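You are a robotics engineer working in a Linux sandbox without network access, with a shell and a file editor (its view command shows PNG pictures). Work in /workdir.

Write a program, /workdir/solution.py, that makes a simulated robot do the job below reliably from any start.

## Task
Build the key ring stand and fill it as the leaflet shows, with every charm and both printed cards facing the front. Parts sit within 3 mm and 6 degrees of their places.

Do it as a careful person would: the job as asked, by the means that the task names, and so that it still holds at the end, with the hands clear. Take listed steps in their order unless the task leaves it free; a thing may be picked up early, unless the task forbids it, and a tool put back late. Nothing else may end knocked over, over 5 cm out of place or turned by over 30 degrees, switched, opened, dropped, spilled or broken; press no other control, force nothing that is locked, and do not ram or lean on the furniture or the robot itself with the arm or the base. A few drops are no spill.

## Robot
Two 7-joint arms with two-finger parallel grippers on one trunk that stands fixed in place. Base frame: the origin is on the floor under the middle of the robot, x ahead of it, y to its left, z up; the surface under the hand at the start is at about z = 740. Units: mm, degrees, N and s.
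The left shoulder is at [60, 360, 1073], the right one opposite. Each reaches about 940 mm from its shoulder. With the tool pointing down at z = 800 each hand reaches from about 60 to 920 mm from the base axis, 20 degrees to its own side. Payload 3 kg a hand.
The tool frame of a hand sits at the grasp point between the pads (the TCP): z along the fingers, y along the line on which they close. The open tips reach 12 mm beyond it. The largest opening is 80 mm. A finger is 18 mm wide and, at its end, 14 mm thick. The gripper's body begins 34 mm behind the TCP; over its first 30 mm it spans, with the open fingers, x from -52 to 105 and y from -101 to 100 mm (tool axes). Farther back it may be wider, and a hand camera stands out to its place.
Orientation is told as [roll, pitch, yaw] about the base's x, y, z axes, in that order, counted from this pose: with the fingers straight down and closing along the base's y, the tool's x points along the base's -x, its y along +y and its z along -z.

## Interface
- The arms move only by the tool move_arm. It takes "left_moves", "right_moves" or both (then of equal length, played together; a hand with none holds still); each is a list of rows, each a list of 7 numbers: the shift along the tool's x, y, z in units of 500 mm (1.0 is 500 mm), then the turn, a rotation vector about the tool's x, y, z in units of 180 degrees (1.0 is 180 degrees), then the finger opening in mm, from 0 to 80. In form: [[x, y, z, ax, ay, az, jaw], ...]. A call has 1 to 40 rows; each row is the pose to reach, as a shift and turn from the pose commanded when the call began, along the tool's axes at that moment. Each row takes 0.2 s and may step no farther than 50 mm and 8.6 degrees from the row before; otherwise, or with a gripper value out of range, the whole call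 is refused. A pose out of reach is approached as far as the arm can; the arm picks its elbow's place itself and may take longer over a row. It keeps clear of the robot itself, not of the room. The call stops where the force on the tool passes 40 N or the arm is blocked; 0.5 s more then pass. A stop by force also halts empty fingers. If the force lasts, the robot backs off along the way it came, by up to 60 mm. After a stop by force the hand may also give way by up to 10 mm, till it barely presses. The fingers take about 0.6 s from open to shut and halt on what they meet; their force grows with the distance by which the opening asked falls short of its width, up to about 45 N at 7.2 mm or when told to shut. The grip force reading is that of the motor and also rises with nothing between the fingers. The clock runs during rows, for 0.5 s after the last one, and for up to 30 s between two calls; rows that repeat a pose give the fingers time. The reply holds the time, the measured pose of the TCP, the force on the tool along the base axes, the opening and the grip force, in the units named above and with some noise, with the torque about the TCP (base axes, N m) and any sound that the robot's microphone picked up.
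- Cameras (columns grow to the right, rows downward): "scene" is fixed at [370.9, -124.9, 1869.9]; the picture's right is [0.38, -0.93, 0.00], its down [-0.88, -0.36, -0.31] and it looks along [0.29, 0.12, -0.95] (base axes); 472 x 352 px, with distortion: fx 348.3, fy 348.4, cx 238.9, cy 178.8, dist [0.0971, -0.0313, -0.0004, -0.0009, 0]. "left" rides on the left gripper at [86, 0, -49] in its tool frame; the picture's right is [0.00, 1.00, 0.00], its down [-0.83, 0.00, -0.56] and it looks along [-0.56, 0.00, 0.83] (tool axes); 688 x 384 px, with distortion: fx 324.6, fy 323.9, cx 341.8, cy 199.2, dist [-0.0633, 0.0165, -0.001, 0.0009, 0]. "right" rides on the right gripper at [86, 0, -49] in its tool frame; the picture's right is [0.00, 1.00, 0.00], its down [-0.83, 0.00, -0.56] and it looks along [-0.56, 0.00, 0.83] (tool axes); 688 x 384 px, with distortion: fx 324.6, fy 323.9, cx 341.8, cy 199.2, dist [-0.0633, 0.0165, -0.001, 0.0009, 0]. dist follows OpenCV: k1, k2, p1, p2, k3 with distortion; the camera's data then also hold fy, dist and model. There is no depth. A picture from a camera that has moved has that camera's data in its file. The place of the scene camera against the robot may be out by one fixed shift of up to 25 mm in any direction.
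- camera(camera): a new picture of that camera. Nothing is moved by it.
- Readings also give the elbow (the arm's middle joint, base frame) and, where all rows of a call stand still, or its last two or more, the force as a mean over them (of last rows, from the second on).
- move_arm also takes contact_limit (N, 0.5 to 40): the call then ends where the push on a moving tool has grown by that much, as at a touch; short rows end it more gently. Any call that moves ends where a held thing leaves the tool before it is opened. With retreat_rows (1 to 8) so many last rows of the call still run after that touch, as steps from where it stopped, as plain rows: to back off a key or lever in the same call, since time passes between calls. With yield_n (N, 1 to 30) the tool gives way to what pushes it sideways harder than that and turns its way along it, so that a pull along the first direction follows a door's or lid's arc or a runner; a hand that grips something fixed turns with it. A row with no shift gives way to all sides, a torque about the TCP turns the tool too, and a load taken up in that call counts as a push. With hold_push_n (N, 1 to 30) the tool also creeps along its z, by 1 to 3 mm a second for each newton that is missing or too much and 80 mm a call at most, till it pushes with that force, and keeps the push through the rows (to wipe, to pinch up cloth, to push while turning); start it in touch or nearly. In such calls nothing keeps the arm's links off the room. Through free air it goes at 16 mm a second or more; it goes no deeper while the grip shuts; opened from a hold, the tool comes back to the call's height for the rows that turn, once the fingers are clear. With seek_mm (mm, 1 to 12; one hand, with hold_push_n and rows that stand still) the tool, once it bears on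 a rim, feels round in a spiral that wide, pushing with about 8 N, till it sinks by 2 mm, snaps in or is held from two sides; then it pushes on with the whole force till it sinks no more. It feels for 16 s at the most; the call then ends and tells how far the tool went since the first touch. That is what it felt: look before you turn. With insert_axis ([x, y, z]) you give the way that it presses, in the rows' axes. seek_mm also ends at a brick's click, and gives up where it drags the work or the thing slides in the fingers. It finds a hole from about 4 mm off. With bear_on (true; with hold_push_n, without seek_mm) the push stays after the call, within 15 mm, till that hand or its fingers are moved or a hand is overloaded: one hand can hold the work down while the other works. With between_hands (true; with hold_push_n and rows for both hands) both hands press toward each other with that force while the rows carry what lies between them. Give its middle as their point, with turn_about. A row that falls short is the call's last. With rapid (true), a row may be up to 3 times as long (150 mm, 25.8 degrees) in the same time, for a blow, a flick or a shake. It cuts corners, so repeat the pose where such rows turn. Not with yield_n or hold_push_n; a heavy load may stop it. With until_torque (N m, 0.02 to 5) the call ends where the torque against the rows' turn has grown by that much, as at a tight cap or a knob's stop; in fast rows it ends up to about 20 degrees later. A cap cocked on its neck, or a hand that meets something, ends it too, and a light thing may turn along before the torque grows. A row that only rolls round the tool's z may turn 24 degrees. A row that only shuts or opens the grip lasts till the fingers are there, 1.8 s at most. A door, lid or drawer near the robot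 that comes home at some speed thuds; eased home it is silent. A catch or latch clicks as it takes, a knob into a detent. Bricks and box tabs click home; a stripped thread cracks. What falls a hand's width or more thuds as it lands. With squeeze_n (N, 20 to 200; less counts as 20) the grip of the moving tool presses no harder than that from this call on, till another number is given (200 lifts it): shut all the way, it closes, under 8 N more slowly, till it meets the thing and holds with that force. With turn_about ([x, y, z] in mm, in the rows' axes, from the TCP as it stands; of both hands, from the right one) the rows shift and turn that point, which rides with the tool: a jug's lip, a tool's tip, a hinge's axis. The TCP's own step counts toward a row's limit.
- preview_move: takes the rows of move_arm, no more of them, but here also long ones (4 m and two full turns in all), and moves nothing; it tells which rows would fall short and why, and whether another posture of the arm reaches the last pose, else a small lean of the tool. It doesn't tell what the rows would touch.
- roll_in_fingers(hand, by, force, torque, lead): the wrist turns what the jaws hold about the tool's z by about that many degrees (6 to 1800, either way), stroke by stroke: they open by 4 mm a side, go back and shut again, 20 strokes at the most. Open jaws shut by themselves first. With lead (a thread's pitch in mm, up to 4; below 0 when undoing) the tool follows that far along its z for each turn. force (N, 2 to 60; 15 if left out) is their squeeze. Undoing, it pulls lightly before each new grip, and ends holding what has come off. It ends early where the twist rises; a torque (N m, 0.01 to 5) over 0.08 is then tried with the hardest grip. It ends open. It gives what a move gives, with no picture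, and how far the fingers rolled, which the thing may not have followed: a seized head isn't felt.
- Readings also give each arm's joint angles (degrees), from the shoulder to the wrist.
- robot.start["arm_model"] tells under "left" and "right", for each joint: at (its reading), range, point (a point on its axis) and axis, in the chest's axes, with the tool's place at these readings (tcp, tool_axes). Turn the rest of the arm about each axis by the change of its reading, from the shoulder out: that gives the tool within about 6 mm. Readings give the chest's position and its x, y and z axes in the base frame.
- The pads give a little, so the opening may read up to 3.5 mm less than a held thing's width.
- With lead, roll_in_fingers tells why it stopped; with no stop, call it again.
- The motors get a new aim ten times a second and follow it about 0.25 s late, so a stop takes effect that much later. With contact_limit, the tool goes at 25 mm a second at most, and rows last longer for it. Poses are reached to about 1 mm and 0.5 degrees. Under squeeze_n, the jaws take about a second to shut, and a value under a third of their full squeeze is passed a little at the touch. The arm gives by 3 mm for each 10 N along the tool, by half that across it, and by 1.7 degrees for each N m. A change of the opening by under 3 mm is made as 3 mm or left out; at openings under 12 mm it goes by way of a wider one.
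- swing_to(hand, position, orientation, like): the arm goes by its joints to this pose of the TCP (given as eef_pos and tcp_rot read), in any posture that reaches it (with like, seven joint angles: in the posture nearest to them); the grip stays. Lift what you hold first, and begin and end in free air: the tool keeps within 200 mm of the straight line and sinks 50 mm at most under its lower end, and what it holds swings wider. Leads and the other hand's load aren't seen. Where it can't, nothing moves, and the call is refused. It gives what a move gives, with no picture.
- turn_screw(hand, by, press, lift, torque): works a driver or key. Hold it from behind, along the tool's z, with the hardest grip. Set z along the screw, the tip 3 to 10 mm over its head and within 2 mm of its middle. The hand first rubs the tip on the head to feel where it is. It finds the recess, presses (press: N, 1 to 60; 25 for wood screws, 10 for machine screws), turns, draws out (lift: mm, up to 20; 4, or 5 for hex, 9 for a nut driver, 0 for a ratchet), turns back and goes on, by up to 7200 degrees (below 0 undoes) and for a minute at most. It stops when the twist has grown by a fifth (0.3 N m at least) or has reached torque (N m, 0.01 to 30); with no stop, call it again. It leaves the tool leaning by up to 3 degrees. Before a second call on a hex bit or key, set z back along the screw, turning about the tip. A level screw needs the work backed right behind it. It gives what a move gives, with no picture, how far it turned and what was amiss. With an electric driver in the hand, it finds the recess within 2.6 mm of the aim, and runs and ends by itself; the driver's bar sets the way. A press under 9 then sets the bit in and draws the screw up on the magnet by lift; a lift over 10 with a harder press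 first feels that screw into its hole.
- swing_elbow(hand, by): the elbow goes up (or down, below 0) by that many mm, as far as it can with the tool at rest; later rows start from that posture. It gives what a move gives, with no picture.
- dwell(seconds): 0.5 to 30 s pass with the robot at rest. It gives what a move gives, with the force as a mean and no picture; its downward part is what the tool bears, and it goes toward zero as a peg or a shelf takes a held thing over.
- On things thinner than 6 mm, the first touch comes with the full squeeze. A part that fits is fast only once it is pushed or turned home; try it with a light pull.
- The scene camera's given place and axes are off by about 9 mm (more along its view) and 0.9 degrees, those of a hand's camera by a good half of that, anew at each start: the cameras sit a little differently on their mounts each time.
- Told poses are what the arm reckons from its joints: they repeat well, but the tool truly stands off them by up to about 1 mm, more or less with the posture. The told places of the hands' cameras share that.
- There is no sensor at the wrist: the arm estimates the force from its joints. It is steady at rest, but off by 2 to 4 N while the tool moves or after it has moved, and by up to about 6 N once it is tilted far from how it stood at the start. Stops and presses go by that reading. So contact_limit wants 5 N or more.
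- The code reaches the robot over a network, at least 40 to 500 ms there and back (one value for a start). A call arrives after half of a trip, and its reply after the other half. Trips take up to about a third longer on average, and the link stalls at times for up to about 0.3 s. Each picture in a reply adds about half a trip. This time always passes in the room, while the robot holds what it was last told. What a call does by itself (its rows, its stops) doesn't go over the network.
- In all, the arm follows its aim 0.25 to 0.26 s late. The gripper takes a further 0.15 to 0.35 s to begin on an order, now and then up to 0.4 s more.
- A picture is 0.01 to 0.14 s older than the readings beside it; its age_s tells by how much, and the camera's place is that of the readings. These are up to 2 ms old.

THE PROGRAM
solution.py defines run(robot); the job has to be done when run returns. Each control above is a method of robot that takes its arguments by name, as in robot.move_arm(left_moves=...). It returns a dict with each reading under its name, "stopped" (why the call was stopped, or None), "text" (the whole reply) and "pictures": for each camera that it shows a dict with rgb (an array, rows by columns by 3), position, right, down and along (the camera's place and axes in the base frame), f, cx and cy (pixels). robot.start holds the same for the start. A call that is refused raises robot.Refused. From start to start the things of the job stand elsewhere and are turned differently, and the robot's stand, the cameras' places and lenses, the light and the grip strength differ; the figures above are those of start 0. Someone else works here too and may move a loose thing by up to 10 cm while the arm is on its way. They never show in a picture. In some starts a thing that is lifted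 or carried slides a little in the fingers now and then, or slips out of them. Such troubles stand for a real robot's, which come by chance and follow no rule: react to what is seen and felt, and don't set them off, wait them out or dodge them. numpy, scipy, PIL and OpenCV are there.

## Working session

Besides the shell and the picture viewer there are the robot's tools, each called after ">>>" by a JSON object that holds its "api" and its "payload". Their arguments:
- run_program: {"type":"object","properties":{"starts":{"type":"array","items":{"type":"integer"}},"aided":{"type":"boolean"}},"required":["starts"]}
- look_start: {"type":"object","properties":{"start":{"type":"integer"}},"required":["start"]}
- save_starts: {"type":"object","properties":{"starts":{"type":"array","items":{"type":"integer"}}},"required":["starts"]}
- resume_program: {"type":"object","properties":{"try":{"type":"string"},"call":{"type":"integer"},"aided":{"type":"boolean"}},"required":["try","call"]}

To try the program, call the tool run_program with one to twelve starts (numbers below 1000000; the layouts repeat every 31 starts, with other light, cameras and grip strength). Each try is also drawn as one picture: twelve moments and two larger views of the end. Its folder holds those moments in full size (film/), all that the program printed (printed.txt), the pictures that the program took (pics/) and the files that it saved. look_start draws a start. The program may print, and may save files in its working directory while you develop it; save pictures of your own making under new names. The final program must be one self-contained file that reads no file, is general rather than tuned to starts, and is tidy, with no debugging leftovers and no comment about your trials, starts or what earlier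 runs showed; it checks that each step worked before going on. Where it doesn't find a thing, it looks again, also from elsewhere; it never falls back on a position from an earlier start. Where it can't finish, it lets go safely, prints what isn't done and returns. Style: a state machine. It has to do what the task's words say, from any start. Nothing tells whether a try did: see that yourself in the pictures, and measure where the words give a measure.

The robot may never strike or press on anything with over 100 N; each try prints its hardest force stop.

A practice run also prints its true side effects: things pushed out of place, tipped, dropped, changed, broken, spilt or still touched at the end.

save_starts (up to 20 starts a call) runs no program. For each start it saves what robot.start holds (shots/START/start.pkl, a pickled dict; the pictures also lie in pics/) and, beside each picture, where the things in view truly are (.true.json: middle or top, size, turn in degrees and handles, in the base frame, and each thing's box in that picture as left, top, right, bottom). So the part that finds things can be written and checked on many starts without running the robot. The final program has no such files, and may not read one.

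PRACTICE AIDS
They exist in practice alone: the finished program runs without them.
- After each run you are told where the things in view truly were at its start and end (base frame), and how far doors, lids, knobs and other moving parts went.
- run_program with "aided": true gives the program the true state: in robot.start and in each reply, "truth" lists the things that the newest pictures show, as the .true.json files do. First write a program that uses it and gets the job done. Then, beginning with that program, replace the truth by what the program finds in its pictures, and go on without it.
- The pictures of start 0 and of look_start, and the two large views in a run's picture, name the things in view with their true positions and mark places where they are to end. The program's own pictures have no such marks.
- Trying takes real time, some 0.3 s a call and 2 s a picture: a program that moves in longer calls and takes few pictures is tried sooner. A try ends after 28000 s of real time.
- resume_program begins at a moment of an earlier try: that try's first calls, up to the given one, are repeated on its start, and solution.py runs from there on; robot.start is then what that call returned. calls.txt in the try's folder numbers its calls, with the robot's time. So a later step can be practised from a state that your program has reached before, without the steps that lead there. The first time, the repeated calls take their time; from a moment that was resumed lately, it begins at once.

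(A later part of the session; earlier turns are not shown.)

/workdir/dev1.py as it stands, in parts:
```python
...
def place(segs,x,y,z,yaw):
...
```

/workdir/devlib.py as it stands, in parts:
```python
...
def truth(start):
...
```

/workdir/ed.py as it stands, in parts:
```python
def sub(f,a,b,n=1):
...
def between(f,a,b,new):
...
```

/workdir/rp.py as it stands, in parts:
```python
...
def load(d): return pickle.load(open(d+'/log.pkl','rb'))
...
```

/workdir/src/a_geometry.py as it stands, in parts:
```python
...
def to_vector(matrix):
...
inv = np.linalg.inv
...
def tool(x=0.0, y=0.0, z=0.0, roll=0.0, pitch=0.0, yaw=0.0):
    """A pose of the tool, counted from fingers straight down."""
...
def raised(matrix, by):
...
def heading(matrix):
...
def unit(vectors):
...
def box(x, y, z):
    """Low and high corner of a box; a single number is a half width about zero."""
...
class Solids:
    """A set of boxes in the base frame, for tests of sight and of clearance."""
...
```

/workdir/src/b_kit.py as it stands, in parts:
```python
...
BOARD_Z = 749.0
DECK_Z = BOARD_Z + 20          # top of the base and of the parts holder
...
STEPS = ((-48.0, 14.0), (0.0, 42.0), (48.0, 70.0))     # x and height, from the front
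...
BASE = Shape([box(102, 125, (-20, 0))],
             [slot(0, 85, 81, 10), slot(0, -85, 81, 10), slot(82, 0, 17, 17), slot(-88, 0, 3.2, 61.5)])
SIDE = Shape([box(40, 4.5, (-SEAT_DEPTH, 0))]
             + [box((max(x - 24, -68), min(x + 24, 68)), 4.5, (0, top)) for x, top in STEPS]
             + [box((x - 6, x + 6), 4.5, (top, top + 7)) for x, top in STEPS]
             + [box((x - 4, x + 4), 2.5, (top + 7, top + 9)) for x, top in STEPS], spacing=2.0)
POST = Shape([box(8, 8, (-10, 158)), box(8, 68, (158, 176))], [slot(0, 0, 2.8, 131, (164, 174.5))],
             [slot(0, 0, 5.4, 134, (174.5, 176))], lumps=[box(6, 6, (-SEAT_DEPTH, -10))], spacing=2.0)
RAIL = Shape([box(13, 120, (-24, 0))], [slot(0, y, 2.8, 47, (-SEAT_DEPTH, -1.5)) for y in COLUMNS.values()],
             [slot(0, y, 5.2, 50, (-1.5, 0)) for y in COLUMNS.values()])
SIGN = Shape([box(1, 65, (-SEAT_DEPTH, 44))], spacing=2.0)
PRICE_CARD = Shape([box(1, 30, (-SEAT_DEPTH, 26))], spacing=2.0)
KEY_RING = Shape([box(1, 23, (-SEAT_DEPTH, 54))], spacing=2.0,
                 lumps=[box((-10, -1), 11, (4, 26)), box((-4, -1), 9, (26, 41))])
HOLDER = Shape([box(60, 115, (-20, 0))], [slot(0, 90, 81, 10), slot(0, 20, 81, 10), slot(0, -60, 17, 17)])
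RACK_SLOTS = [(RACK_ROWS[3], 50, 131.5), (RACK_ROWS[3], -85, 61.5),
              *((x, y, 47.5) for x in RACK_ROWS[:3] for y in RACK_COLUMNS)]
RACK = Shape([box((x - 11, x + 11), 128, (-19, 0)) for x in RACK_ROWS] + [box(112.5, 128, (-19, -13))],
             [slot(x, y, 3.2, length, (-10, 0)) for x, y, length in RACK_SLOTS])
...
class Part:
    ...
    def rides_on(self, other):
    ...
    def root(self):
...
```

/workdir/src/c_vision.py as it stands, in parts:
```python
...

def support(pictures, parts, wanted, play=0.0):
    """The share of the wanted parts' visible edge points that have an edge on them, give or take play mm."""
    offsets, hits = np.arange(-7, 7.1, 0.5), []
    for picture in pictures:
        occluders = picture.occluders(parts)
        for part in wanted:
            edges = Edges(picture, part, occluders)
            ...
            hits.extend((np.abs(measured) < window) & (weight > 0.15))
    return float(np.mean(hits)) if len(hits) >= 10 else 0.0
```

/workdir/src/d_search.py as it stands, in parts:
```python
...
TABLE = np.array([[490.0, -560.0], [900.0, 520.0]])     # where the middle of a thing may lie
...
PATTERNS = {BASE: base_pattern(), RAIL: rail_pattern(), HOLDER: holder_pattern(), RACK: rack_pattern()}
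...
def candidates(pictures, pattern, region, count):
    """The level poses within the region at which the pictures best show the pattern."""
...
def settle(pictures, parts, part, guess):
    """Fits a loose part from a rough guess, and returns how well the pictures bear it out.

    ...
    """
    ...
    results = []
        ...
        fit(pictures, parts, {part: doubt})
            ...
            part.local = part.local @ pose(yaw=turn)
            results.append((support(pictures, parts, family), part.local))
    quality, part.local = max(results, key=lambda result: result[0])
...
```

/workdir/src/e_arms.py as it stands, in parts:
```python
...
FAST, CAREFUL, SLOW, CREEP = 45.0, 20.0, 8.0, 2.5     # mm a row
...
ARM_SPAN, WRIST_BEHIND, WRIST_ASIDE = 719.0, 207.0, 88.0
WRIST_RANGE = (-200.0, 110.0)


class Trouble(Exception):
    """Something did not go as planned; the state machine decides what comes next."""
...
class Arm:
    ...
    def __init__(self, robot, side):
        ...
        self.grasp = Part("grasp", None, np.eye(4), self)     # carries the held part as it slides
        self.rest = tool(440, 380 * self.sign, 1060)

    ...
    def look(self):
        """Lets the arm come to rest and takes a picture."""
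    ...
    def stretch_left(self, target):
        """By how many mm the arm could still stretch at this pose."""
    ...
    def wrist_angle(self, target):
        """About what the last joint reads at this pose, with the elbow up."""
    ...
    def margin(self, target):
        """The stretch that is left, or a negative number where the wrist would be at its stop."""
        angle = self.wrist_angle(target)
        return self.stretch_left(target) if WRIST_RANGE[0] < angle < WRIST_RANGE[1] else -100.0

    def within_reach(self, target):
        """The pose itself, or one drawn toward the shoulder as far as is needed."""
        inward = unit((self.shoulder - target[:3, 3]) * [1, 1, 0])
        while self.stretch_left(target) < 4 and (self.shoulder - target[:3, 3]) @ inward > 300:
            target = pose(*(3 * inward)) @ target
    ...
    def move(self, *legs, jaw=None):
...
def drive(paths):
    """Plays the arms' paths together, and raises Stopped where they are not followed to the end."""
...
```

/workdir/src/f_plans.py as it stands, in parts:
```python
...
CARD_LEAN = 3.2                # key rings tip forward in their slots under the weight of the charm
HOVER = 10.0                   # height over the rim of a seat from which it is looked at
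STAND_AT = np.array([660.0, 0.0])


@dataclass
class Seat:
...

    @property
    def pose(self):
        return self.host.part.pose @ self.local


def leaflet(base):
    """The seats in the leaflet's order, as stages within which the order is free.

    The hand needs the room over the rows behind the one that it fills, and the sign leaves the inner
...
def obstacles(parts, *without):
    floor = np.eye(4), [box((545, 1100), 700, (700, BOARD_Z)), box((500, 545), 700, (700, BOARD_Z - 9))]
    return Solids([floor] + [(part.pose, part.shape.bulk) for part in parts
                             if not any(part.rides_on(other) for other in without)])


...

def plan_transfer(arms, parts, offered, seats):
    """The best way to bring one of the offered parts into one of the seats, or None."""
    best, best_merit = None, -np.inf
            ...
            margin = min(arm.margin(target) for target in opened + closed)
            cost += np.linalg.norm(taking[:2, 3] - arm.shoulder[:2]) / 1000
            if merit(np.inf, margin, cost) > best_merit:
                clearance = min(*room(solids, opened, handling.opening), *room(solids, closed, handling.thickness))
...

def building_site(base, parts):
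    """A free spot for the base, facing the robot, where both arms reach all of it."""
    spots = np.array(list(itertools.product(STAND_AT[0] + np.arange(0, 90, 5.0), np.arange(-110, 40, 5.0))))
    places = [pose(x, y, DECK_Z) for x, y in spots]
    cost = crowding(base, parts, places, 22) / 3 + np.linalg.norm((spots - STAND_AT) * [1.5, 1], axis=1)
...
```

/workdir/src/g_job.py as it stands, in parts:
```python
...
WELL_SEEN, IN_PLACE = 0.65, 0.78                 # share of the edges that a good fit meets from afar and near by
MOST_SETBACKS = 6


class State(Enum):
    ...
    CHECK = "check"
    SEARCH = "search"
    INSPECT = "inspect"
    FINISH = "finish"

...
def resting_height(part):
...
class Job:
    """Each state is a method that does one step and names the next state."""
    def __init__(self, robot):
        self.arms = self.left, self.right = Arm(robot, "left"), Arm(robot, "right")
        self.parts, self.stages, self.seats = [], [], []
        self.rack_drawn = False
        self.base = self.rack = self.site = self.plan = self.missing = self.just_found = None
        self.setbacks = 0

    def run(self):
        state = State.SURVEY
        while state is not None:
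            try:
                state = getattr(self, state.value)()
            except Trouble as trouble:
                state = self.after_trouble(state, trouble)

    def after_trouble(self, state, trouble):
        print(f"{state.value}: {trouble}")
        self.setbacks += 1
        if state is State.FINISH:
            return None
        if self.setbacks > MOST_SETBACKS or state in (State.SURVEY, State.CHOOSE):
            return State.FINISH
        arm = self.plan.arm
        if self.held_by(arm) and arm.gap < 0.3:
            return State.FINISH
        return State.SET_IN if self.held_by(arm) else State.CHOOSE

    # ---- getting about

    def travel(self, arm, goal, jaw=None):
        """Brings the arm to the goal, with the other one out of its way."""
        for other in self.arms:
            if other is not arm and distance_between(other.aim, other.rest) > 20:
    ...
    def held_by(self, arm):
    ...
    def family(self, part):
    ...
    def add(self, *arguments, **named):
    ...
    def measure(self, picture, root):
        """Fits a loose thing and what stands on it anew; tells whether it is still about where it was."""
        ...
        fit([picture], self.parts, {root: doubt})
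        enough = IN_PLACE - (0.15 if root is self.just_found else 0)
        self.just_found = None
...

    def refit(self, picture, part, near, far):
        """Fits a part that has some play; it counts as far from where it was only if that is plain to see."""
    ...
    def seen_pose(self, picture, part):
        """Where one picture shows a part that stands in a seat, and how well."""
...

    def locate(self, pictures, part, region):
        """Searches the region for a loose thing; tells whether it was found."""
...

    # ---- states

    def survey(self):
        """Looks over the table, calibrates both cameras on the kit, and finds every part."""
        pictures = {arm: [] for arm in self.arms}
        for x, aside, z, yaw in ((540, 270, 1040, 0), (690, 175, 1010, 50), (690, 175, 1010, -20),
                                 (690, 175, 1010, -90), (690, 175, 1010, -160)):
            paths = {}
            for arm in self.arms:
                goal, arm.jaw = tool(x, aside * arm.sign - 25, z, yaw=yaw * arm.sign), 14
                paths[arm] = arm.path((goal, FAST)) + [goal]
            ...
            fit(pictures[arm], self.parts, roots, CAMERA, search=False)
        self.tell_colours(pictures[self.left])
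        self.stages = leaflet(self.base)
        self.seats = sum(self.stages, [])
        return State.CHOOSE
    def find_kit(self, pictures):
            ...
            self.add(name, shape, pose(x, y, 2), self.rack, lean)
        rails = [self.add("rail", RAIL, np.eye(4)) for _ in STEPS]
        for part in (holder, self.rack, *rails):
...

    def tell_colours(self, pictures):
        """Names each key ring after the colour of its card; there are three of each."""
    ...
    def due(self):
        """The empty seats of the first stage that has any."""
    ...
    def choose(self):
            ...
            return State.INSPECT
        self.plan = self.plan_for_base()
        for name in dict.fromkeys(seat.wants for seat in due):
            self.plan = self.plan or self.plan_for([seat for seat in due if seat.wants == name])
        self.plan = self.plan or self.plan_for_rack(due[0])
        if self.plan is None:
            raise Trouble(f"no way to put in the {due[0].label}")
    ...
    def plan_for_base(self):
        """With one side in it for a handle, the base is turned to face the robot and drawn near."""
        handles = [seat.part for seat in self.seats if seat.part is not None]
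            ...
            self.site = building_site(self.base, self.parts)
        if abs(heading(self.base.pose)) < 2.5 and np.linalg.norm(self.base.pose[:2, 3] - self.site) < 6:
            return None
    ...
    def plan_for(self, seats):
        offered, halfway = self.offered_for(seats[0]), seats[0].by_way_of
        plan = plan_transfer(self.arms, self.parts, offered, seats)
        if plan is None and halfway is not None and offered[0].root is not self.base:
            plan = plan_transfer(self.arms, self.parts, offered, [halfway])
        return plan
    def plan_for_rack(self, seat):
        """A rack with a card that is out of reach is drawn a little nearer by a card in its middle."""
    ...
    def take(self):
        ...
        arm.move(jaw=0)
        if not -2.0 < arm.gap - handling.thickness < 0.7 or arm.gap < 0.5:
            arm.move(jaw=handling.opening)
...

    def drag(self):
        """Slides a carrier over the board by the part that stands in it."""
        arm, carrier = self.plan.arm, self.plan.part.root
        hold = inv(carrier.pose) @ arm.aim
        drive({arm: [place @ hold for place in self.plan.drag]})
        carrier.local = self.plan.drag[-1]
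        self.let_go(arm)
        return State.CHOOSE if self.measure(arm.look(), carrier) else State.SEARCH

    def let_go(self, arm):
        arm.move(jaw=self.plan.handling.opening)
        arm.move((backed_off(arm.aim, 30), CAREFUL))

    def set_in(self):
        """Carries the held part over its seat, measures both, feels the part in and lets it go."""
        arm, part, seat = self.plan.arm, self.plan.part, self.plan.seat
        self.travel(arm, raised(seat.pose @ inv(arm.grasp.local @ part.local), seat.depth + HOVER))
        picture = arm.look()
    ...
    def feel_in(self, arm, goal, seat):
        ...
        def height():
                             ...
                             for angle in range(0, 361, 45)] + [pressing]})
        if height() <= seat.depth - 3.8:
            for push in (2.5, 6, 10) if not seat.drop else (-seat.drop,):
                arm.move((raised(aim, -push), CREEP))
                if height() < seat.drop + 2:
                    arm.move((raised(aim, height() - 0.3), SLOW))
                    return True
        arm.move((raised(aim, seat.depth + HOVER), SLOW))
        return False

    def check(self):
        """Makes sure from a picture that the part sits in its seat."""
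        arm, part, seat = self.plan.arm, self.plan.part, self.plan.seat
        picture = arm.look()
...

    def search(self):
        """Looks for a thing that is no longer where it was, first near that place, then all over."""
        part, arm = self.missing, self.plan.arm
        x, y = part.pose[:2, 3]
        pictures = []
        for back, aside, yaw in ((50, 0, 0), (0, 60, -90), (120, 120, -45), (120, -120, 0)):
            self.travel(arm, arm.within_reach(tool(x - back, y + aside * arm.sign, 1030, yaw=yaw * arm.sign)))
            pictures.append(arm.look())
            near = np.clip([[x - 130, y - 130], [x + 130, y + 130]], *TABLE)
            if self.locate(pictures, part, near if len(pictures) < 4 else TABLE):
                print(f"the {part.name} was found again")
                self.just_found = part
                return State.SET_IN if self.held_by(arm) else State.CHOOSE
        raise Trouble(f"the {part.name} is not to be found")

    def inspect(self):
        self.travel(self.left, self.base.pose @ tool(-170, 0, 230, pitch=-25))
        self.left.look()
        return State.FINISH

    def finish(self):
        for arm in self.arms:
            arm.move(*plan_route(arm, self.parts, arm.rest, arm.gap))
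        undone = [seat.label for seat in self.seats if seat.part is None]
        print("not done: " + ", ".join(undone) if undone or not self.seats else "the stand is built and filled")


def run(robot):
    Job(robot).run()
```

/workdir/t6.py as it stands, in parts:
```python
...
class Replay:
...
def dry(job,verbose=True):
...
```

```bash
cd /workdir; cat ed.py t6.py; cat > e1.py <<'E'
from ed import *
# arms: wall, rest
sub('e_arms.py','''WRIST_RANGE = (-200.0, 110.0)
''','''WRIST_RANGE = (-200.0, 110.0)
WRIST_RADIUS = 95.0
WALL_Y = 525.0                                        # the table's left end stands against a wall
''')
sub('e_arms.py','tool(440, 380 * self.sign, 1060)','tool(440, 345 * self.sign, 1060)')
sub('e_arms.py','''        """The stretch that is left, or a negative number where the wrist would be at its stop."""
        angle = self.wrist_angle(target)
        return self.stretch_left(target) if WRIST_RANGE[0] < angle < WRIST_RANGE[1] else -100.0
''','''        """The stretch that is left, or a negative number where the wrist would be at its stop or at the wall."""
        clear = target[1, 3] - WRIST_BEHIND * target[1, 2] + WRIST_RADIUS < WALL_Y
        return self.stretch_left(target) if clear and WRIST_RANGE[0] < self.wrist_angle(target) < WRIST_RANGE[1] else -100.0
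''')
sub('f_plans.py','''    floor = np.eye(4), [box((545, 1100), 700, (700, BOARD_Z)), box((500, 545), 700, (700, BOARD_Z - 9))]
    return Solids([floor] + [(part.pose, part.shape.bulk) for part in parts
                             if not any(part.rides_on(other) for other in without)])
''','''    fixed = [box((545, 1100), 700, (700, BOARD_Z)), box((500, 545), 700, (700, BOARD_Z - 9)),
             box((0, 1100), (WALL_Y, 800), (700, 1500))]
    return Solids([(np.eye(4), fixed)] + [(part.pose, part.shape.bulk) for part in parts
                                          if not any(part.rides_on(other) for other in without)])
''')
sub('f_plans.py','''def building_site(base, parts):
    """A free spot for the base, facing the robot, where both arms reach all of it."""
    spots = np.array(list(itertools.product(STAND_AT[0] + np.arange(0, 90, 5.0), np.arange(-110, 40, 5.0))))
''','''def building_site(base, rack, parts):
    """A free spot on the board for the base, facing the robot, where both arms reach all of it."""
    nearest = STAND_AT[0] + np.clip(rack.pose[0, 3] - 725, 0, 30)      # the rack tells where the board begins
    spots = np.array(list(itertools.product(nearest + np.arange(0, 90, 5.0), np.arange(-110, 40, 5.0))))
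''')
sub('f_plans.py','''    @property
    def taking(self):
        return self.part.upright @ pose(yaw=self.turn) @ self.grip
''','''    @property
    def taking(self):
        return self.part.upright @ pose(yaw=self.turn) @ self.grip

    @property
    def key(self):
        return self.arm, self.part, id(self.grip), self.turn
''')
sub('f_plans.py','''def plan_transfer(arms, parts, offered, seats):
    """The best way to bring one of the offered parts into one of the seats, or None."""''','''def plan_transfer(arms, parts, offered, seats, failed):
    """The best way to bring one of the offered parts into one of the seats, or None; failed ones come last."""''')
sub('f_plans.py','''            cost += np.linalg.norm(taking[:2, 3] - arm.shoulder[:2]) / 1000
''','''            cost += np.linalg.norm(taking[:2, 3] - arm.shoulder[:2]) / 1000 + 5 * failed.count(plan.key)
''')
sub('c_vision.py','''def support(pictures, parts, wanted, play=0.0):''','''def support(pictures, parts, wanted, play=0.0, fewest=10):''')
sub('c_vision.py','if len(hits) >= 10 else','if len(hits) >= fewest else')
sub('d_search.py','results.append((support(pictures, parts, family), part.local))','results.append((support(pictures, parts, family, fewest=100), part.local))')
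E
python e1.py
```

```text
def sub(f,a,b,n=1):
    f='/workdir/src/'+f if not f.startswith('/') else f
    s=open(f).read();assert s.count(a)>=1,(f,a);open(f,'w').write(s.replace(a,b) if n==0 else s.replace(a,b,n))
def between(f,a,b,new):
    f='/workdir/src/'+f;s=open(f).read();i=s.index(a);j=s.index(b,i);open(f,'w').write(s[:i]+new+s[j:])
# dry run of survey (logged pictures) and of all plans, with perfect execution
from devlib import *
import devlib
class Replay:
    def __init__(s,log): s.start=log[0];s.log=log[1:]
    def camera(s,camera): return s.log.pop(0)
    def move_arm(s,**k): r=dict(s.start);r['left_finger_gap']=r['right_finger_gap']=12;return r
def _look(arm):
    d=arm.robot.camera(camera=arm.side)['pictures'][arm.side]
    arm.pose=told_pose(d)@inv(pose(86,0,-49,-34.22,0,90));return Picture(d,arm)
Arm.look=_look
def dry(job,verbose=True):
    worst=[]
    for arm in job.arms: arm.aim=arm.pose=arm.rest;arm.gap=14
    n=0
    while True:
        t0=time.time()
        try:
            if job.choose() is not State.TAKE: break
        except Trouble as e: print('  TROUBLE',e);explain(job);break
        p=job.plan;arm=p.arm;n+=1
        def go(goal,gap):
            legs=plan_route(arm,job.parts,goal,gap);path=arm.path(*legs)
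            held=[q for q in job.parts if q.rides_on(arm)];load=[(inv(arm.pose)@q.pose,q.shape.bulk) for q in held]
            r=room(obstacles(job.parts,arm),path,gap,load).min();m=min(arm.margin(x) for x in path);top=max(x[2,3] for x in path)
            arm.aim=arm.pose=goal;worst.append((r,m));return '[n%d top%.0f r%.0f m%.0f]'%(len(path),top,r,m)
        for o in job.arms:
            if o is not arm: o.aim=o.pose=o.rest
        a=go(backed_off(p.taking,30),p.handling.opening)
        g=np.round([*p.grip[:3,3],*Rotation.from_matrix((p.grip@DOWNWARD)[:3,:3]).as_euler('xyz',degrees=True)[1:]])
        if p.drag:
            c=p.part.root;hold=inv(c.pose)@p.taking
            cl=Solids([(w,c.shape.boxes) for w in p.drag]).clearances(Solids([(q.pose,q.shape.bulk) for q in job.parts if not q.rides_on(c)])).min()
            c.local=p.drag[-1];arm.aim=arm.pose=backed_off(c.pose@hold,30)
            print('  drag',arm.side,c.name,g,a,len(p.drag),'to',c.pose[:2,3],round(heading(c.pose)),'clear %.0f'%cl,'%.1fs'%(time.time()-t0))
        else:
            arm.aim=arm.pose=raised(p.taking,22);p.part.put(inv(p.grip),arm.grasp)
            b=go(raised(p.seat.pose@p.grip,p.seat.depth+HOVER),p.handling.thickness)
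            arm.aim=arm.pose=backed_off(raised(p.seat.pose@p.grip,p.seat.drop),30)
            p.part.put(p.seat.local,p.seat.host.part,CARD_LEAN if p.part.shape is KEY_RING else 0)
            if any(p.seat is d for d in job.due()): p.seat.part=p.part
            if verbose: print('  ',arm.side,p.part.name,'->',p.seat.label,g,a,b,'%.1fs'%(time.time()-t0))
        if n>40: break
    print('  ops',n,'worst room/margin',np.min(worst,0))
def explain(job,seat=None):
    seat=seat or job.due()[0]
    for part in job.offered_for(seat):
        h=HANDLING[part.shape];solids=obstacles(job.parts,part)
        for arm,turn,(grip,cost) in itertools.product(job.arms,h.turns,h.grips):
            plan=Plan(arm,part,grip,turn,seat)
            taking, seated = plan.taking, raised(seat.pose @ grip, seat.drop)
            opened = [taking, backed_off(taking, 15), backed_off(taking, 30), seated, backed_off(seated, 15)]
            closed = [raised(taking, SEAT_DEPTH + HOVER), raised(seated, seat.depth + HOVER)]
            m=np.array([arm.margin(t) for t in opened+closed]);r=np.r_[room(solids,opened,h.opening),room(solids,closed,h.thickness)]
            g=np.round([*grip[:3,3],*Rotation.from_matrix((grip@DOWNWARD)[:3,:3]).as_euler('xyz',degrees=True)[1:]])
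            if m.min()>-20 and r.min()>-19:
                print(arm.side[0],part.pose[:2,3].round(),turn,g,m.round(),r.round(1))
                k=r.argmin();T=(opened+closed)[k];gap=h.opening if k<5 else h.thickness
                for i,b in enumerate(hand_boxes(gap)):
                    for q in job.parts:
                        if q is part: continue
                        for j,c in enumerate(q.shape.bulk):
                            v=Solids([(T,[b])]).clearances(Solids([(q.pose,[c])]))[0]
                            if v<3: print('     pose',k,'handbox',i,q.name,j,q.pose[:3,3].round(),round(v,1))
if __name__=='__main__':
  for st in map(int,sys.argv[1:]):
    job=Job(Replay(pickle.load(open(f'runs/011_start{st}/log.pkl','rb'))));t0=time.time();job.survey()
    print(st,'%.1fs'%(time.time()-t0),[p.name[0] for p in job.parts if p.shape is KEY_RING],[to_vector(p.pose)[[0,1,2,5]].round(1).tolist() for p in job.parts if p.carrier is None])
    dry(job,len(sys.argv)==2)
```

```bash
cd /workdir; cat > e2.py <<'E'
from ed import *
f='g_job.py'
sub(f,'''MOST_SETBACKS = 6
''','''MOST_SETBACKS = 8
''')
sub(f,'''    SEARCH = "search"
''','''    SEARCH = "search"
    RECOVER = "recover"
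''')
between(f,'''        self.parts, self.stages, self.seats = [], [], []''','''    # ---- getting about''','''        self.parts, self.stages, self.seats = [], [], []
        self.missing, self.just_found, self.failed = [], [], []
        self.rack_drawn = False
        self.base = self.rack = self.site = self.plan = None
        self.setbacks = 0

    def run(self):
        state = State.SURVEY
        while state is not None:
            try:
                state = getattr(self, state.value)()
            except Trouble as trouble:
                state = self.after_trouble(state, trouble)

    def after_trouble(self, state, trouble):
        print(f"{state.value}: {trouble}")
        self.setbacks += 1
        if state is State.FINISH:
            return None
        if self.setbacks > MOST_SETBACKS or state in (State.CHOOSE, State.INSPECT):
            return State.FINISH
        if state is State.SURVEY:
            return State.SURVEY
        arm = self.plan.arm
        if self.held_by(arm):
            return State.SET_IN if arm.gap > EMPTY else State.RECOVER
        self.failed.append(self.plan.key)
        return State.CHOOSE

''')
sub(f,'MOST_SETBACKS = 8\n','MOST_SETBACKS = 8\nEMPTY = 0.25                                     # opening of shut fingers that hold nothing\n')
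between(f,'''        enough = IN_PLACE - (0.15''','''    def refit(''','''        enough = IN_PLACE - (0.15 if root in self.just_found else 0)
        self.just_found = []
        if support([picture], self.parts, self.family(root), play=1.0) >= enough:
            return True
        root.local = before
        self.missing = [part for part in self.loose() if part.shape is root.shape]
        return False

    def loose(self):
        """The things on the board that are still needed."""
        return [part for part in self.parts
                if part.carrier is None and (part.shape in (BASE, RAIL) or len(self.family(part)) > 1)]

''')
between(f,'''    def locate(self''','''    # ---- states''','''    def locate(self, pictures, part, region, last_known=False):
        """Searches the region for a missing thing, perhaps at its last place first; tells whether it was found."""
        others = [other.pose for other in self.parts if other.shape is part.shape and other not in self.missing]
        before = part.local

        def free(place):
            return not any((np.abs((inv(other) @ place)[:2, 3]) < (20, 200)).all() for other in others)

        def trials():
            if last_known:
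                yield pose(*before[:2, 3], resting_height(part), yaw=heading(before)), IN_PLACE
            for guess in candidates(pictures, PATTERNS[part.shape], region, 5):
                yield guess, WELL_SEEN

        for guess, enough in trials():
            if free(guess) and settle(pictures, self.parts, part, guess) >= enough and free(part.pose):
                self.missing.remove(part)
                return True
        part.local = before
        return False

''')
sub(f,'''        pictures = {arm: [] for arm in self.arms}
''','''        pictures = {arm: [] for arm in self.arms}
        shift = (0, 35, -35)[self.setbacks % 3]
''')
sub(f,'goal, arm.jaw = tool(x, aside * arm.sign - 25, z, yaw=yaw * arm.sign), 14','goal, arm.jaw = tool(x + shift, aside * arm.sign - 25, z - shift / 2, yaw=yaw * arm.sign), 14')
between(f,'''        rails = [self.add("rail"''','''    def tell_colours''','''        self.missing = [holder, self.rack, *(self.add("rail", RAIL, np.eye(4)) for _ in STEPS)]
        for part in list(self.missing):
            order = self.arms if part is self.rack else self.arms[::-1]
            if not any(self.locate(pictures[arm], part, TABLE) for arm in order):
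                raise Trouble(f"the {part.name} is not to be seen")

''')
sub(f,'''        self.plan = self.plan_for_base()
        for name in dict.fromkeys(seat.wants for seat in due):
            self.plan = self.plan or self.plan_for([seat for seat in due if seat.wants == name])
        self.plan = self.plan or self.plan_for_rack(due[0])
''','''        self.plan = self.plan_for_base() if len(self.family(self.base)) == 2 else None
        for name in dict.fromkeys(seat.wants for seat in due):
            self.plan = self.plan or self.plan_for([seat for seat in due if seat.wants == name])
        self.plan = self.plan or self.plan_for_base() or self.plan_for_rack(due[0])
''')
between(f,'''        """With one side in it for a handle''','''        if abs(heading(self.base.pose))''','''        """With a side or a rail for a handle, the base is turned to face the robot and drawn near."""
        handles = [part for part in self.family(self.base) if part.shape in (SIDE, RAIL)]
        if self.site is None:
            self.site = building_site(self.base, self.rack, self.parts)
''')
sub(f,'plan_transfer(self.arms, self.parts, offered, seats)','plan_transfer(self.arms, self.parts, offered, seats, self.failed)')
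sub(f,'plan_transfer(self.arms, self.parts, offered, [halfway])','plan_transfer(self.arms, self.parts, offered, [halfway], self.failed)')
sub(f,'or arm.gap < 0.5:','or arm.gap < EMPTY:')
between(f,'''    def drag(self):''','''    def let_go''','''    def drag(self):
        """Slides a carrier over the board by the part that stands in it, unless that pries the fingers open."""
        arm, carrier, way = self.plan.arm, self.plan.part.root, self.plan.drag
        hold, gap = inv(carrier.pose) @ arm.aim, arm.gap
        for first in range(0, len(way), 7):
            places = way[first:first + 7]
            drive({arm: [place @ hold for place in places]})
            carrier.local = places[-1]
            if arm.gap > gap + 1.2:
                break
        self.let_go(arm)
        if self.measure(arm.look(), carrier):
            return State.CHOOSE
        self.missing = self.loose()
        return State.SEARCH

''')
between(f,'''        if height() <= seat.depth - 3.8:''','''    def check(self)''','''        if height() <= seat.depth - 3.8:
            for push in (2.5, 6) if not seat.drop else (-seat.drop,):
                arm.move((raised(aim, -push), CREEP))
                if height() < 2:
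                    break
            if height() < max(seat.drop + 2, seat.depth / 2):
                arm.move((raised(aim, height() - 0.3), SLOW))
                return True
        arm.move((raised(aim, seat.depth + HOVER), SLOW))
        return False

''')
between(f,'''    def search(self):''','''    def finish(self)''','''    def search(self):
        """Looks for things that are no longer where they were, first near those places, then all over."""
        pictures, sought = [], list(self.missing)
        holding = self.plan.arm if self.held_by(self.plan.arm) else None
        for attempt, (back, aside, yaw) in enumerate(((50, 0, 0), (0, 60, -90), (120, 120, -45), (120, -120, 0))):
            seen_from = []
            for x, y in sorted((part.pose[:2, 3] for part in self.missing), key=lambda place: place[1]):
                if all(abs(y - other) > 150 for other in seen_from):
                    seen_from.append(y)
                    arm = holding or (self.left if y > -100 else self.right)
                    view = tool(x - back, y + aside * arm.sign, 1080 if holding else 1030, yaw=yaw * arm.sign)
                    self.travel(arm, arm.within_reach(view))
                    pictures.append(arm.look())
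            for part in list(self.missing):
                near = np.clip(part.pose[:2, 3] + [[-130], [130]], *TABLE)
                self.locate(pictures, part, near if attempt < 2 else TABLE, last_known=True)
            if not self.missing:
                self.just_found = sought
                return State.SET_IN if holding else State.CHOOSE
        raise Trouble(f"the {self.missing[0].name} is not to be found")

    def recover(self):
        arm, part = self.plan.arm, self.plan.part
        x, y = arm.pose[:2, 3]
        self.parts.remove(part)
        for yaw in (0, -90):
            self.travel(arm, arm.within_reach(tool(x - 40, y, 1030, yaw=yaw * arm.sign)), jaw=14)
            arm.look()
        print("LOST", part.name)
        if part.shape in (SIDE, POST, RAIL):
            return State.FINISH
        self.due()[0].part = part
        return State.CHOOSE

    def inspect(self):
        self.travel(self.left, self.base.pose @ tool(-170, 0, 230, pitch=-25))
        picture = self.left.look()
        self.measure(picture, self.base)
        for seat in self.seats:
            if seat.part in self.parts:
                found, quality = self.seen_pose(picture, seat.part)
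                print("INSPECT", seat.label, to_vector(inv(seat.part.pose) @ found).round(1), round(quality, 2))
        return State.FINISH

''')
sub('e_arms.py','''        inward = unit((self.shoulder - target[:3, 3]) * [1, 1, 0])
''','''        target = pose(y=min(0, WALL_Y - 115 - target[1, 3])) @ target
        inward = unit((self.shoulder - target[:3, 3]) * [1, 1, 0])
''')
E
python e2.py; sed -i 's/y=min(0, WALL_Y - 115 - target\[1, 3\])/y=min(0, WALL_Y - 105 - target[1, 3])/' src/e_arms.py; time python t6.py 0 1 5 13 16 19 21 28
```

```text
0 7.9s ['b', 'w', 'y', 'r', 'r', 'y', 'w', 'b', 'w', 'b', 'r', 'y'] [[711.4, -21.6, 769.1, 171.2], [795.8, -319.4, 769.7, 0.1], [702.8, 270.5, 768.7, 0.0], [629.6, -324.4, 773.7, -0.0], [686.6, -324.4, 773.6, -0.0], [528.1, -330.0, 768.1, 0.2]]
  drag right base [-2.  0. 40.  0.  0.] [n1 top839 r9 m118] 50 to [660.  -5.] 0 clear 11 0.6s
  ops 25 worst room/margin [1.76 4.48]
1 7.6s ['b', 'w', 'y', 'r', 'r', 'y', 'w', 'b', 'w', 'b', 'r', 'y'] [[733.9, -31.3, 769.1, -0.1], [793.6, -321.2, 769.1, -0.1], [701.7, 268.7, 769.0, 0.0], [684.4, -325.9, 773.4, -0.1], [627.5, -325.9, 773.5, -0.1], [536.0, -67.5, 772.3, -10.6]]
  drag right base [-2.  0. 40.  0.  0.] [n1 top839 r9 m92] 6 to [695.  -5.] 0 clear 18 0.1s
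  ops 26 worst room/margin [ 1.76 10.23]
5 7.0s ['b', 'w', 'y', 'r', 'r', 'y', 'w', 'b', 'w', 'b', 'r', 'y'] [[715.4, 15.9, 769.2, 103.9], [793.5, -269.9, 769.3, -0.0], [700.6, 319.2, 768.9, 0.1], [684.3, -274.7, 773.3, 0.0], [627.4, -274.7, 773.3, 0.1], [525.8, -165.8, 767.3, -0.3]]
  drag right base [-2.  0. 40.  0.  0.] [n1 top839 r9 m133] 31 to [670.   0.] 0 clear 11 0.2s
  drag left card rack [  0.   0.  52.   0. -90.] [n37 top904 r17 m182] 4 to [665.62 319.22] 0 clear 66 0.1s
  TROUBLE no way to put in the blue key ring in row 3
  ops 23 worst room/margin [ 1.76 13.82]
13 7.7s ['b', 'w', 'y', 'r', 'r', 'y', 'w', 'b', 'w', 'b', 'r', 'y'] [[768.2, 0.3, 768.9, -96.6], [845.7, -268.7, 769.0, 0.1], [752.0, 320.8, 768.5, 0.2], [736.5, -273.5, 773.5, 0.2], [679.6, -273.6, 773.5, 0.2], [617.8, -302.7, 773.5, -8.4]]
  drag left base [-2.  0. 40.  0.  0.] [n14 top1051 r9 m92] 35 to [686.98   0.  ] 0 clear 10 0.3s
  drag left card rack [  0.   0.  52.   0. -90.] [n13 top1051 r17 m223] 4 to [716.98 320.8 ] 0 clear 67 0.1s
  TROUBLE no way to put in the blue key ring in row 3
  ops 23 worst room/margin [1.76 4.77]
16 7.6s ['b', 'w', 'y', 'r', 'r', 'y', 'w', 'b', 'w', 'b', 'r', 'y'] [[735.7, -29.9, 769.0, 0.0], [796.1, -319.7, 769.1, 0.1], [702.7, 270.0, 768.7, 0.1], [687.0, -324.6, 773.5, 0.1], [634.2, -358.7, 773.6, 3.1], [565.0, -215.9, 773.5, -6.9]]
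  drag right base [-2.  0. 40.  0.  0.] [n1 top839 r9 m90] 5 to [715.  -5.] 0 clear 21 0.2s
  ops 26 worst room/margin [1.76 3.14]
19 7.8s ['b', 'w', 'y', 'r', 'r', 'y', 'w', 'b', 'w', 'b', 'r', 'y'] [[634.5, -64.1, 769.2, 90.2], [794.5, -372.3, 770.2, -0.1], [702.3, 217.9, 769.8, 0.1], [685.4, -377.0, 774.5, 0.0], [628.5, -376.9, 774.7, 0.0], [571.6, -376.9, 774.8, 0.0]]
  drag right base [-2.  0. 40.  0.  0.] [n1 top840 r9 m87] 32 to [660. -55.] 0 clear 10 0.3s
  ops 26 worst room/margin [1.76 4.14]
21 7.1s ['b', 'w', 'y', 'r', 'r', 'y', 'w', 'b', 'w', 'b', 'r', 'y'] [[713.4, -36.0, 769.1, 173.7], [794.5, -321.9, 769.1, 0.0], [702.2, 268.3, 769.0, -0.0], [685.5, -326.7, 773.1, 0.0], [628.4, -326.7, 773.3, 0.0], [557.5, -358.8, 773.4, 13.0]]
  drag left base [ -2.   0.  40. -10.   0.] [n32 top1060 r8 m5] 54 to [660.  -5.] 0 clear 10 0.5s
  ops 25 worst room/margin [1.76 4.17]
28 7.5s ['b', 'w', 'y', 'r', 'r', 'y', 'w', 'b', 'w', 'b', 'r', 'y'] [[735.7, -26.2, 769.1, -0.1], [795.5, -316.1, 769.0, -0.1], [703.4, 273.8, 768.7, 0.0], [686.3, -320.7, 773.5, -0.1], [629.5, -320.7, 773.6, -0.1], [572.6, -320.7, 773.5, -0.1]]
  drag right base [-2.  0. 40.  0.  0.] [n1 top839 r9 m89] 10 to [660.   0.] 0 clear 21 0.2s
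  ops 25 worst room/margin [1.76 5.7 ]
real	1m58.647s
user	3m7.186s
sys	0m2.085s
```

```bash
cd /workdir; cat > e3.py <<'E'
from ed import *
sub('e_arms.py','''WRIST_RADIUS = 95.0
WALL_Y = 525.0                                        # the table's left end stands against a wall
''','''HAND_RADIUS = 106.0
''')
sub('e_arms.py','''        clear = target[1, 3] - WRIST_BEHIND * target[1, 2] + WRIST_RADIUS < WALL_Y
        return self.stretch_left(target) if clear and WRIST_RANGE[0] < self.wrist_angle(target) < WRIST_RANGE[1] else -100.0
''','''        free = WRIST_RANGE[0] < self.wrist_angle(target) < WRIST_RANGE[1] and self.from_wall(target) > 0
        return self.stretch_left(target) if free else -100.0

    def from_wall(self, target):
        return self.wall - HAND_RADIUS - target[1, 3] + min(WRIST_BEHIND * target[1, 2], 0)
''')
sub('e_arms.py','y=min(0, WALL_Y - 105 - target[1, 3])','y=min(self.from_wall(target), 0)')
sub('e_arms.py','''        self.rest = tool(440, 345 * self.sign, 1060)
''','''        self.rest = tool(440, 345 * self.sign, 1060)
        self.wall = 530.0                                     # y of the wall at the table's left end
''')
sub('f_plans.py','''    fixed = [box((545, 1100), 700, (700, BOARD_Z)), box((500, 545), 700, (700, BOARD_Z - 9)),
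             box((0, 1100), (WALL_Y, 800), (700, 1500))]
    return Solids([(np.eye(4), fixed)] + [(part.pose, part.shape.bulk) for part in parts
                                          if not any(part.rides_on(other) for other in without)])
''','''    floor = np.eye(4), [box((545, 1100), 700, (700, BOARD_Z)), box((500, 545), 700, (700, BOARD_Z - 9))]
    return Solids([floor] + [(part.pose, part.shape.bulk) for part in parts
                             if not any(part.rides_on(other) for other in without)])
''')
sub('g_job.py','''        self.tell_colours(pictures[self.left])
''','''        self.tell_colours(pictures[self.left])
        self.left.wall = self.rack.pose[1, 3] + RACK_TO_WALL
''')
sub('f_plans.py','''STAND_AT = np.array([660.0, 0.0])
''','''STAND_AT = np.array([660.0, 0.0])
RACK_TO_WALL = 305.0
''')
E
python e3.py; time python t6.py 5 13 19 | grep -v "^[0-9]"
```

```text
  drag right base [-2.  0. 40.  0.  0.] [n1 top839 r9 m133] 31 to [670.   0.] 0 clear 11 0.3s
  ops 26 worst room/margin [ 1.76 13.82]
  drag left base [-2.  0. 40.  0.  0.] [n14 top1051 r9 m92] 35 to [686.98   0.  ] 0 clear 10 0.4s
  drag left card rack [  0.   0.  52.   0. -90.] [n13 top1051 r17 m223] 4 to [716.98 320.8 ] 0 clear 67 0.1s
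  ops 27 worst room/margin [1.76 5.24]
  drag right base [-2.  0. 40.  0.  0.] [n1 top840 r9 m87] 32 to [660. -55.] 0 clear 10 0.3s
  ops 26 worst room/margin [1.76 4.14]
real	0m45.999s
user	1m11.279s
sys	0m0.847s
```

```bash
cd /workdir; cat > t15.py <<'E'
# dry run of all plans from the true layouts
from t6 import *
def layout(st):
    T=truth(st);D=pickle.load(open(f'shots/{st}/start.pkl','rb'));job=Job(Replay([D]))
    dx=50 if st in(3,8,13,17,18,25) else 0;dy=50 if st in(5,13,18,24) else -50 if st in(3,8,12,19) else 0
    b=[t for t in T if 'stand base' in t['name']][0]
    job.base=job.add('base',BASE,pose(*b['centre'][:2],DECK_Z,yaw=b['yaw']+90))
    h=job.add('parts holder',HOLDER,pose(795+dx,-320+dy,DECK_Z))
    for y in(90,20): job.add('side',SIDE,pose(0,y),h)
    job.add('post',POST,pose(0,-60,yaw=90),h)
    job.rack=job.add('card rack',RACK,pose(702.5+dx,270+dy,768))
    names=['sign','price card']+[dict(b='blue',w='white',y='yellow',r='red')[c] for c in 'bwyrrywbwbry']
    for n,s,(x,y,_) in zip(names,[SIGN,PRICE_CARD]+12*[KEY_RING],RACK_SLOTS): job.add(n,s,pose(x,y,2),job.rack,CARD_LEAN if s is KEY_RING else 0)
    R=[t for t in T if 'rail' in t['name']]
    if len(R)!=3: print('rails seen',len(R))
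    for t in R: job.add('rail',RAIL,pose(*t['centre'][:2],773,yaw=t['yaw']+90))
    for k in range(len(R),3): job.add('rail',RAIL,pose(686-57*(k-len(R))+dx,-325+dy,773))
    job.left.wall=job.rack.pose[1,3]+RACK_TO_WALL
    job.stages=leaflet(job.base);job.seats=sum(job.stages,[]);return job
if __name__=='__main__':
    for st in map(int,sys.argv[1:]):
        print(st);dry(layout(st),len(sys.argv)==2)
E
(OMP_NUM_THREADS=1 python t15.py 2 3 4 6 7 8 9 10 11 12 > /tmp/a.txt 2>&1 & OMP_NUM_THREADS=1 python t15.py 14 15 17 18 20 22 23 24 25 26 27 29 30 > /tmp/b.txt 2>&1; wait); cat /tmp/a.txt /tmp/b.txt | cut -c1-150 | grep -v "^ *pose\|^[lr] \["
```

```text
2
  drag right base [-2.  0. 40.  0.  0.] [n1 top839 r9 m90] 6 to [685.  -5.] 0 clear 21 0.2s
  ops 26 worst room/margin [1.76 6.04]
3
  drag right base [ -2.   0.  40. -20.   0.] [n4 top839 r8 m26] 32 to [687.5 -55. ] 0 clear 8 0.2s
  drag left card rack [  0.   0.  52.   0. -90.] [n13 top1051 r17 m202] 4 to [717.5 220. ] 0 clear 22 0.1s
  TROUBLE no way to put in the red key ring in row 3
  ops 16 worst room/margin [5.5  4.46]
4
  drag left base [-2.  0. 40.  0.  0.] [n13 top1051 r9 m160] 30 to [660.  -5.] 0 clear 11 0.3s
  ops 25 worst room/margin [1.76 4.38]
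6
  drag right base [-2.  0. 40.  0.  0.] [n1 top839 r9 m101] 11 to [660.  -5.] 0 clear 17 0.3s
  ops 25 worst room/margin [1.76 4.19]
7
  drag left base [-2.  0. 40.  0.  0.] [n12 top1050 r9 m120] 25 to [660.  -5.] 0 clear 11 0.2s
  ops 25 worst room/margin [1.76 4.4 ]
8
  drag right base [-2.  0. 40.  0.  0.] [n1 top839 r9 m130] 8 to [687.5 -55. ] 0 clear 22 0.2s
  drag left card rack [  0.   0.  52.   0. -90.] [n13 top1051 r17 m202] 4 to [717.5 220. ] 0 clear 22 0.1s
  TROUBLE no way to put in the red key ring in row 3
  ops 16 worst room/margin [5.5  4.54]
9
  drag right base [-2.  0. 40.  0.  0.] [n1 top839 r9 m90] 8 to [660.  -5.] 0 clear 22 0.3s
  ops 25 worst room/margin [1.76 4.38]
10
  drag right base [-2.  0. 40.  0.  0.] [n1 top839 r9 m90] 10 to [660.   5.] 0 clear 3 0.2s
  ops 25 worst room/margin [1.76 4.02]
11
  drag right base [-2.  0. 40.  0.  0.] [n1 top839 r9 m173] 32 to [660.  -5.] 0 clear 11 0.2s
  ops 25 worst room/margin [1.76 4.23]
12
  drag right base [-2.  0. 40.  0.  0.] [n1 top839 r9 m156] 34 to [660. -55.] 0 clear 9 0.2s
  ops 26 worst room/margin [1.76 4.42]
14
  drag right base [-2.  0. 40.  0.  0.] [n1 top839 r9 m152] 28 to [660.  -5.] 0 clear 11 0.2s
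  ops 25 worst room/margin [1.76 4.23]
15
  drag left base [-2.  0. 40.  0.  0.] [n12 top1050 r9 m167] 27 to [660.  -5.] 0 clear 11 0.2s
  ops 25 worst room/margin [1.76 4.26]
17
  drag right base [-2.  0. 40.  0.  0.] [n3 top839 r8 m43] 7 to [722.5  -5. ] 0 clear 19 0.2s
  drag left card rack [  0.   0.  52.   0. -90.] [n13 top1051 r17 m214] 4 to [717.5 270. ] 0 clear 22 0.1s
  TROUBLE no way to put in the sign
  ops 8 worst room/margin [5.5  5.81]
18
  drag right base [-2.  0. 40.  0.  0.] [n3 top839 r8 m85] 10 to [687.5   0. ] 0 clear 29 0.2s
  drag left card rack [  0.   0.  52.   0. -90.] [n13 top1051 r17 m222] 4 to [717.5 320. ] 0 clear 67 0.1s
  ops 27 worst room/margin [1.76 4.63]
20
  drag left base [ -2.   0.  40. -10.   0.] [n31 top1060 r8 m25] 55 to [660.  -5.] 0 clear 9 0.6s
  ops 25 worst room/margin [1.76 4.18]
22
  drag right base [-2.  0. 40.  0.  0.] [n1 top839 r9 m22] 26 to [660.  -5.] 0 clear 11 0.2s
  ops 25 worst room/margin [1.76 4.22]
23
  drag left base [-2.  0. 40.  0.  0.] [n13 top1051 r9 m92] 33 to [660.  -5.] 0 clear 11 0.3s
  ops 25 worst room/margin [1.76 4.48]
24
  drag right base [-2.  0. 40.  0.  0.] [n1 top839 r9 m72] 8 to [660.   0.] 0 clear 30 0.3s
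  ops 25 worst room/margin [1.76 4.08]
25
  drag right base [-2.  0. 40.  0.  0.] [n3 top839 r8 m75] 53 to [687.5  -5. ] 0 clear 11 0.7s
  drag left card rack [  0.   0.  52.   0. -90.] [n13 top1051 r17 m214] 4 to [717.5 270. ] 0 clear 22 0.1s
  ops 27 worst room/margin [1.76 6.14]
26
  drag left base [-2.  0. 40.  0.  0.] [n28 top1060 r9 m102] 47 to [660.  -5.] 0 clear 11 0.6s
  TROUBLE no way to put in the rail 2
  ops 5 worst room/margin [ 9.   24.58]
27
  drag right base [-2.  0. 40.  0.  0.] [n1 top839 r9 m90] 8 to [660.  -5.] 0 clear 20 0.2s
  ops 25 worst room/margin [1.76 4.36]
29
  drag right base [-2.  0. 40.  0.  0.] [n1 top839 r9 m90] 9 to [660.   5.] 0 clear 8 0.3s
  ops 25 worst room/margin [1.76 4.05]
30
  drag right base [-2.  0. 40.  0.  0.] [n1 top839 r9 m90] 8 to [660.  -5.] 0 clear 22 0.2s
  ops 25 worst room/margin [1.76 4.21]
```

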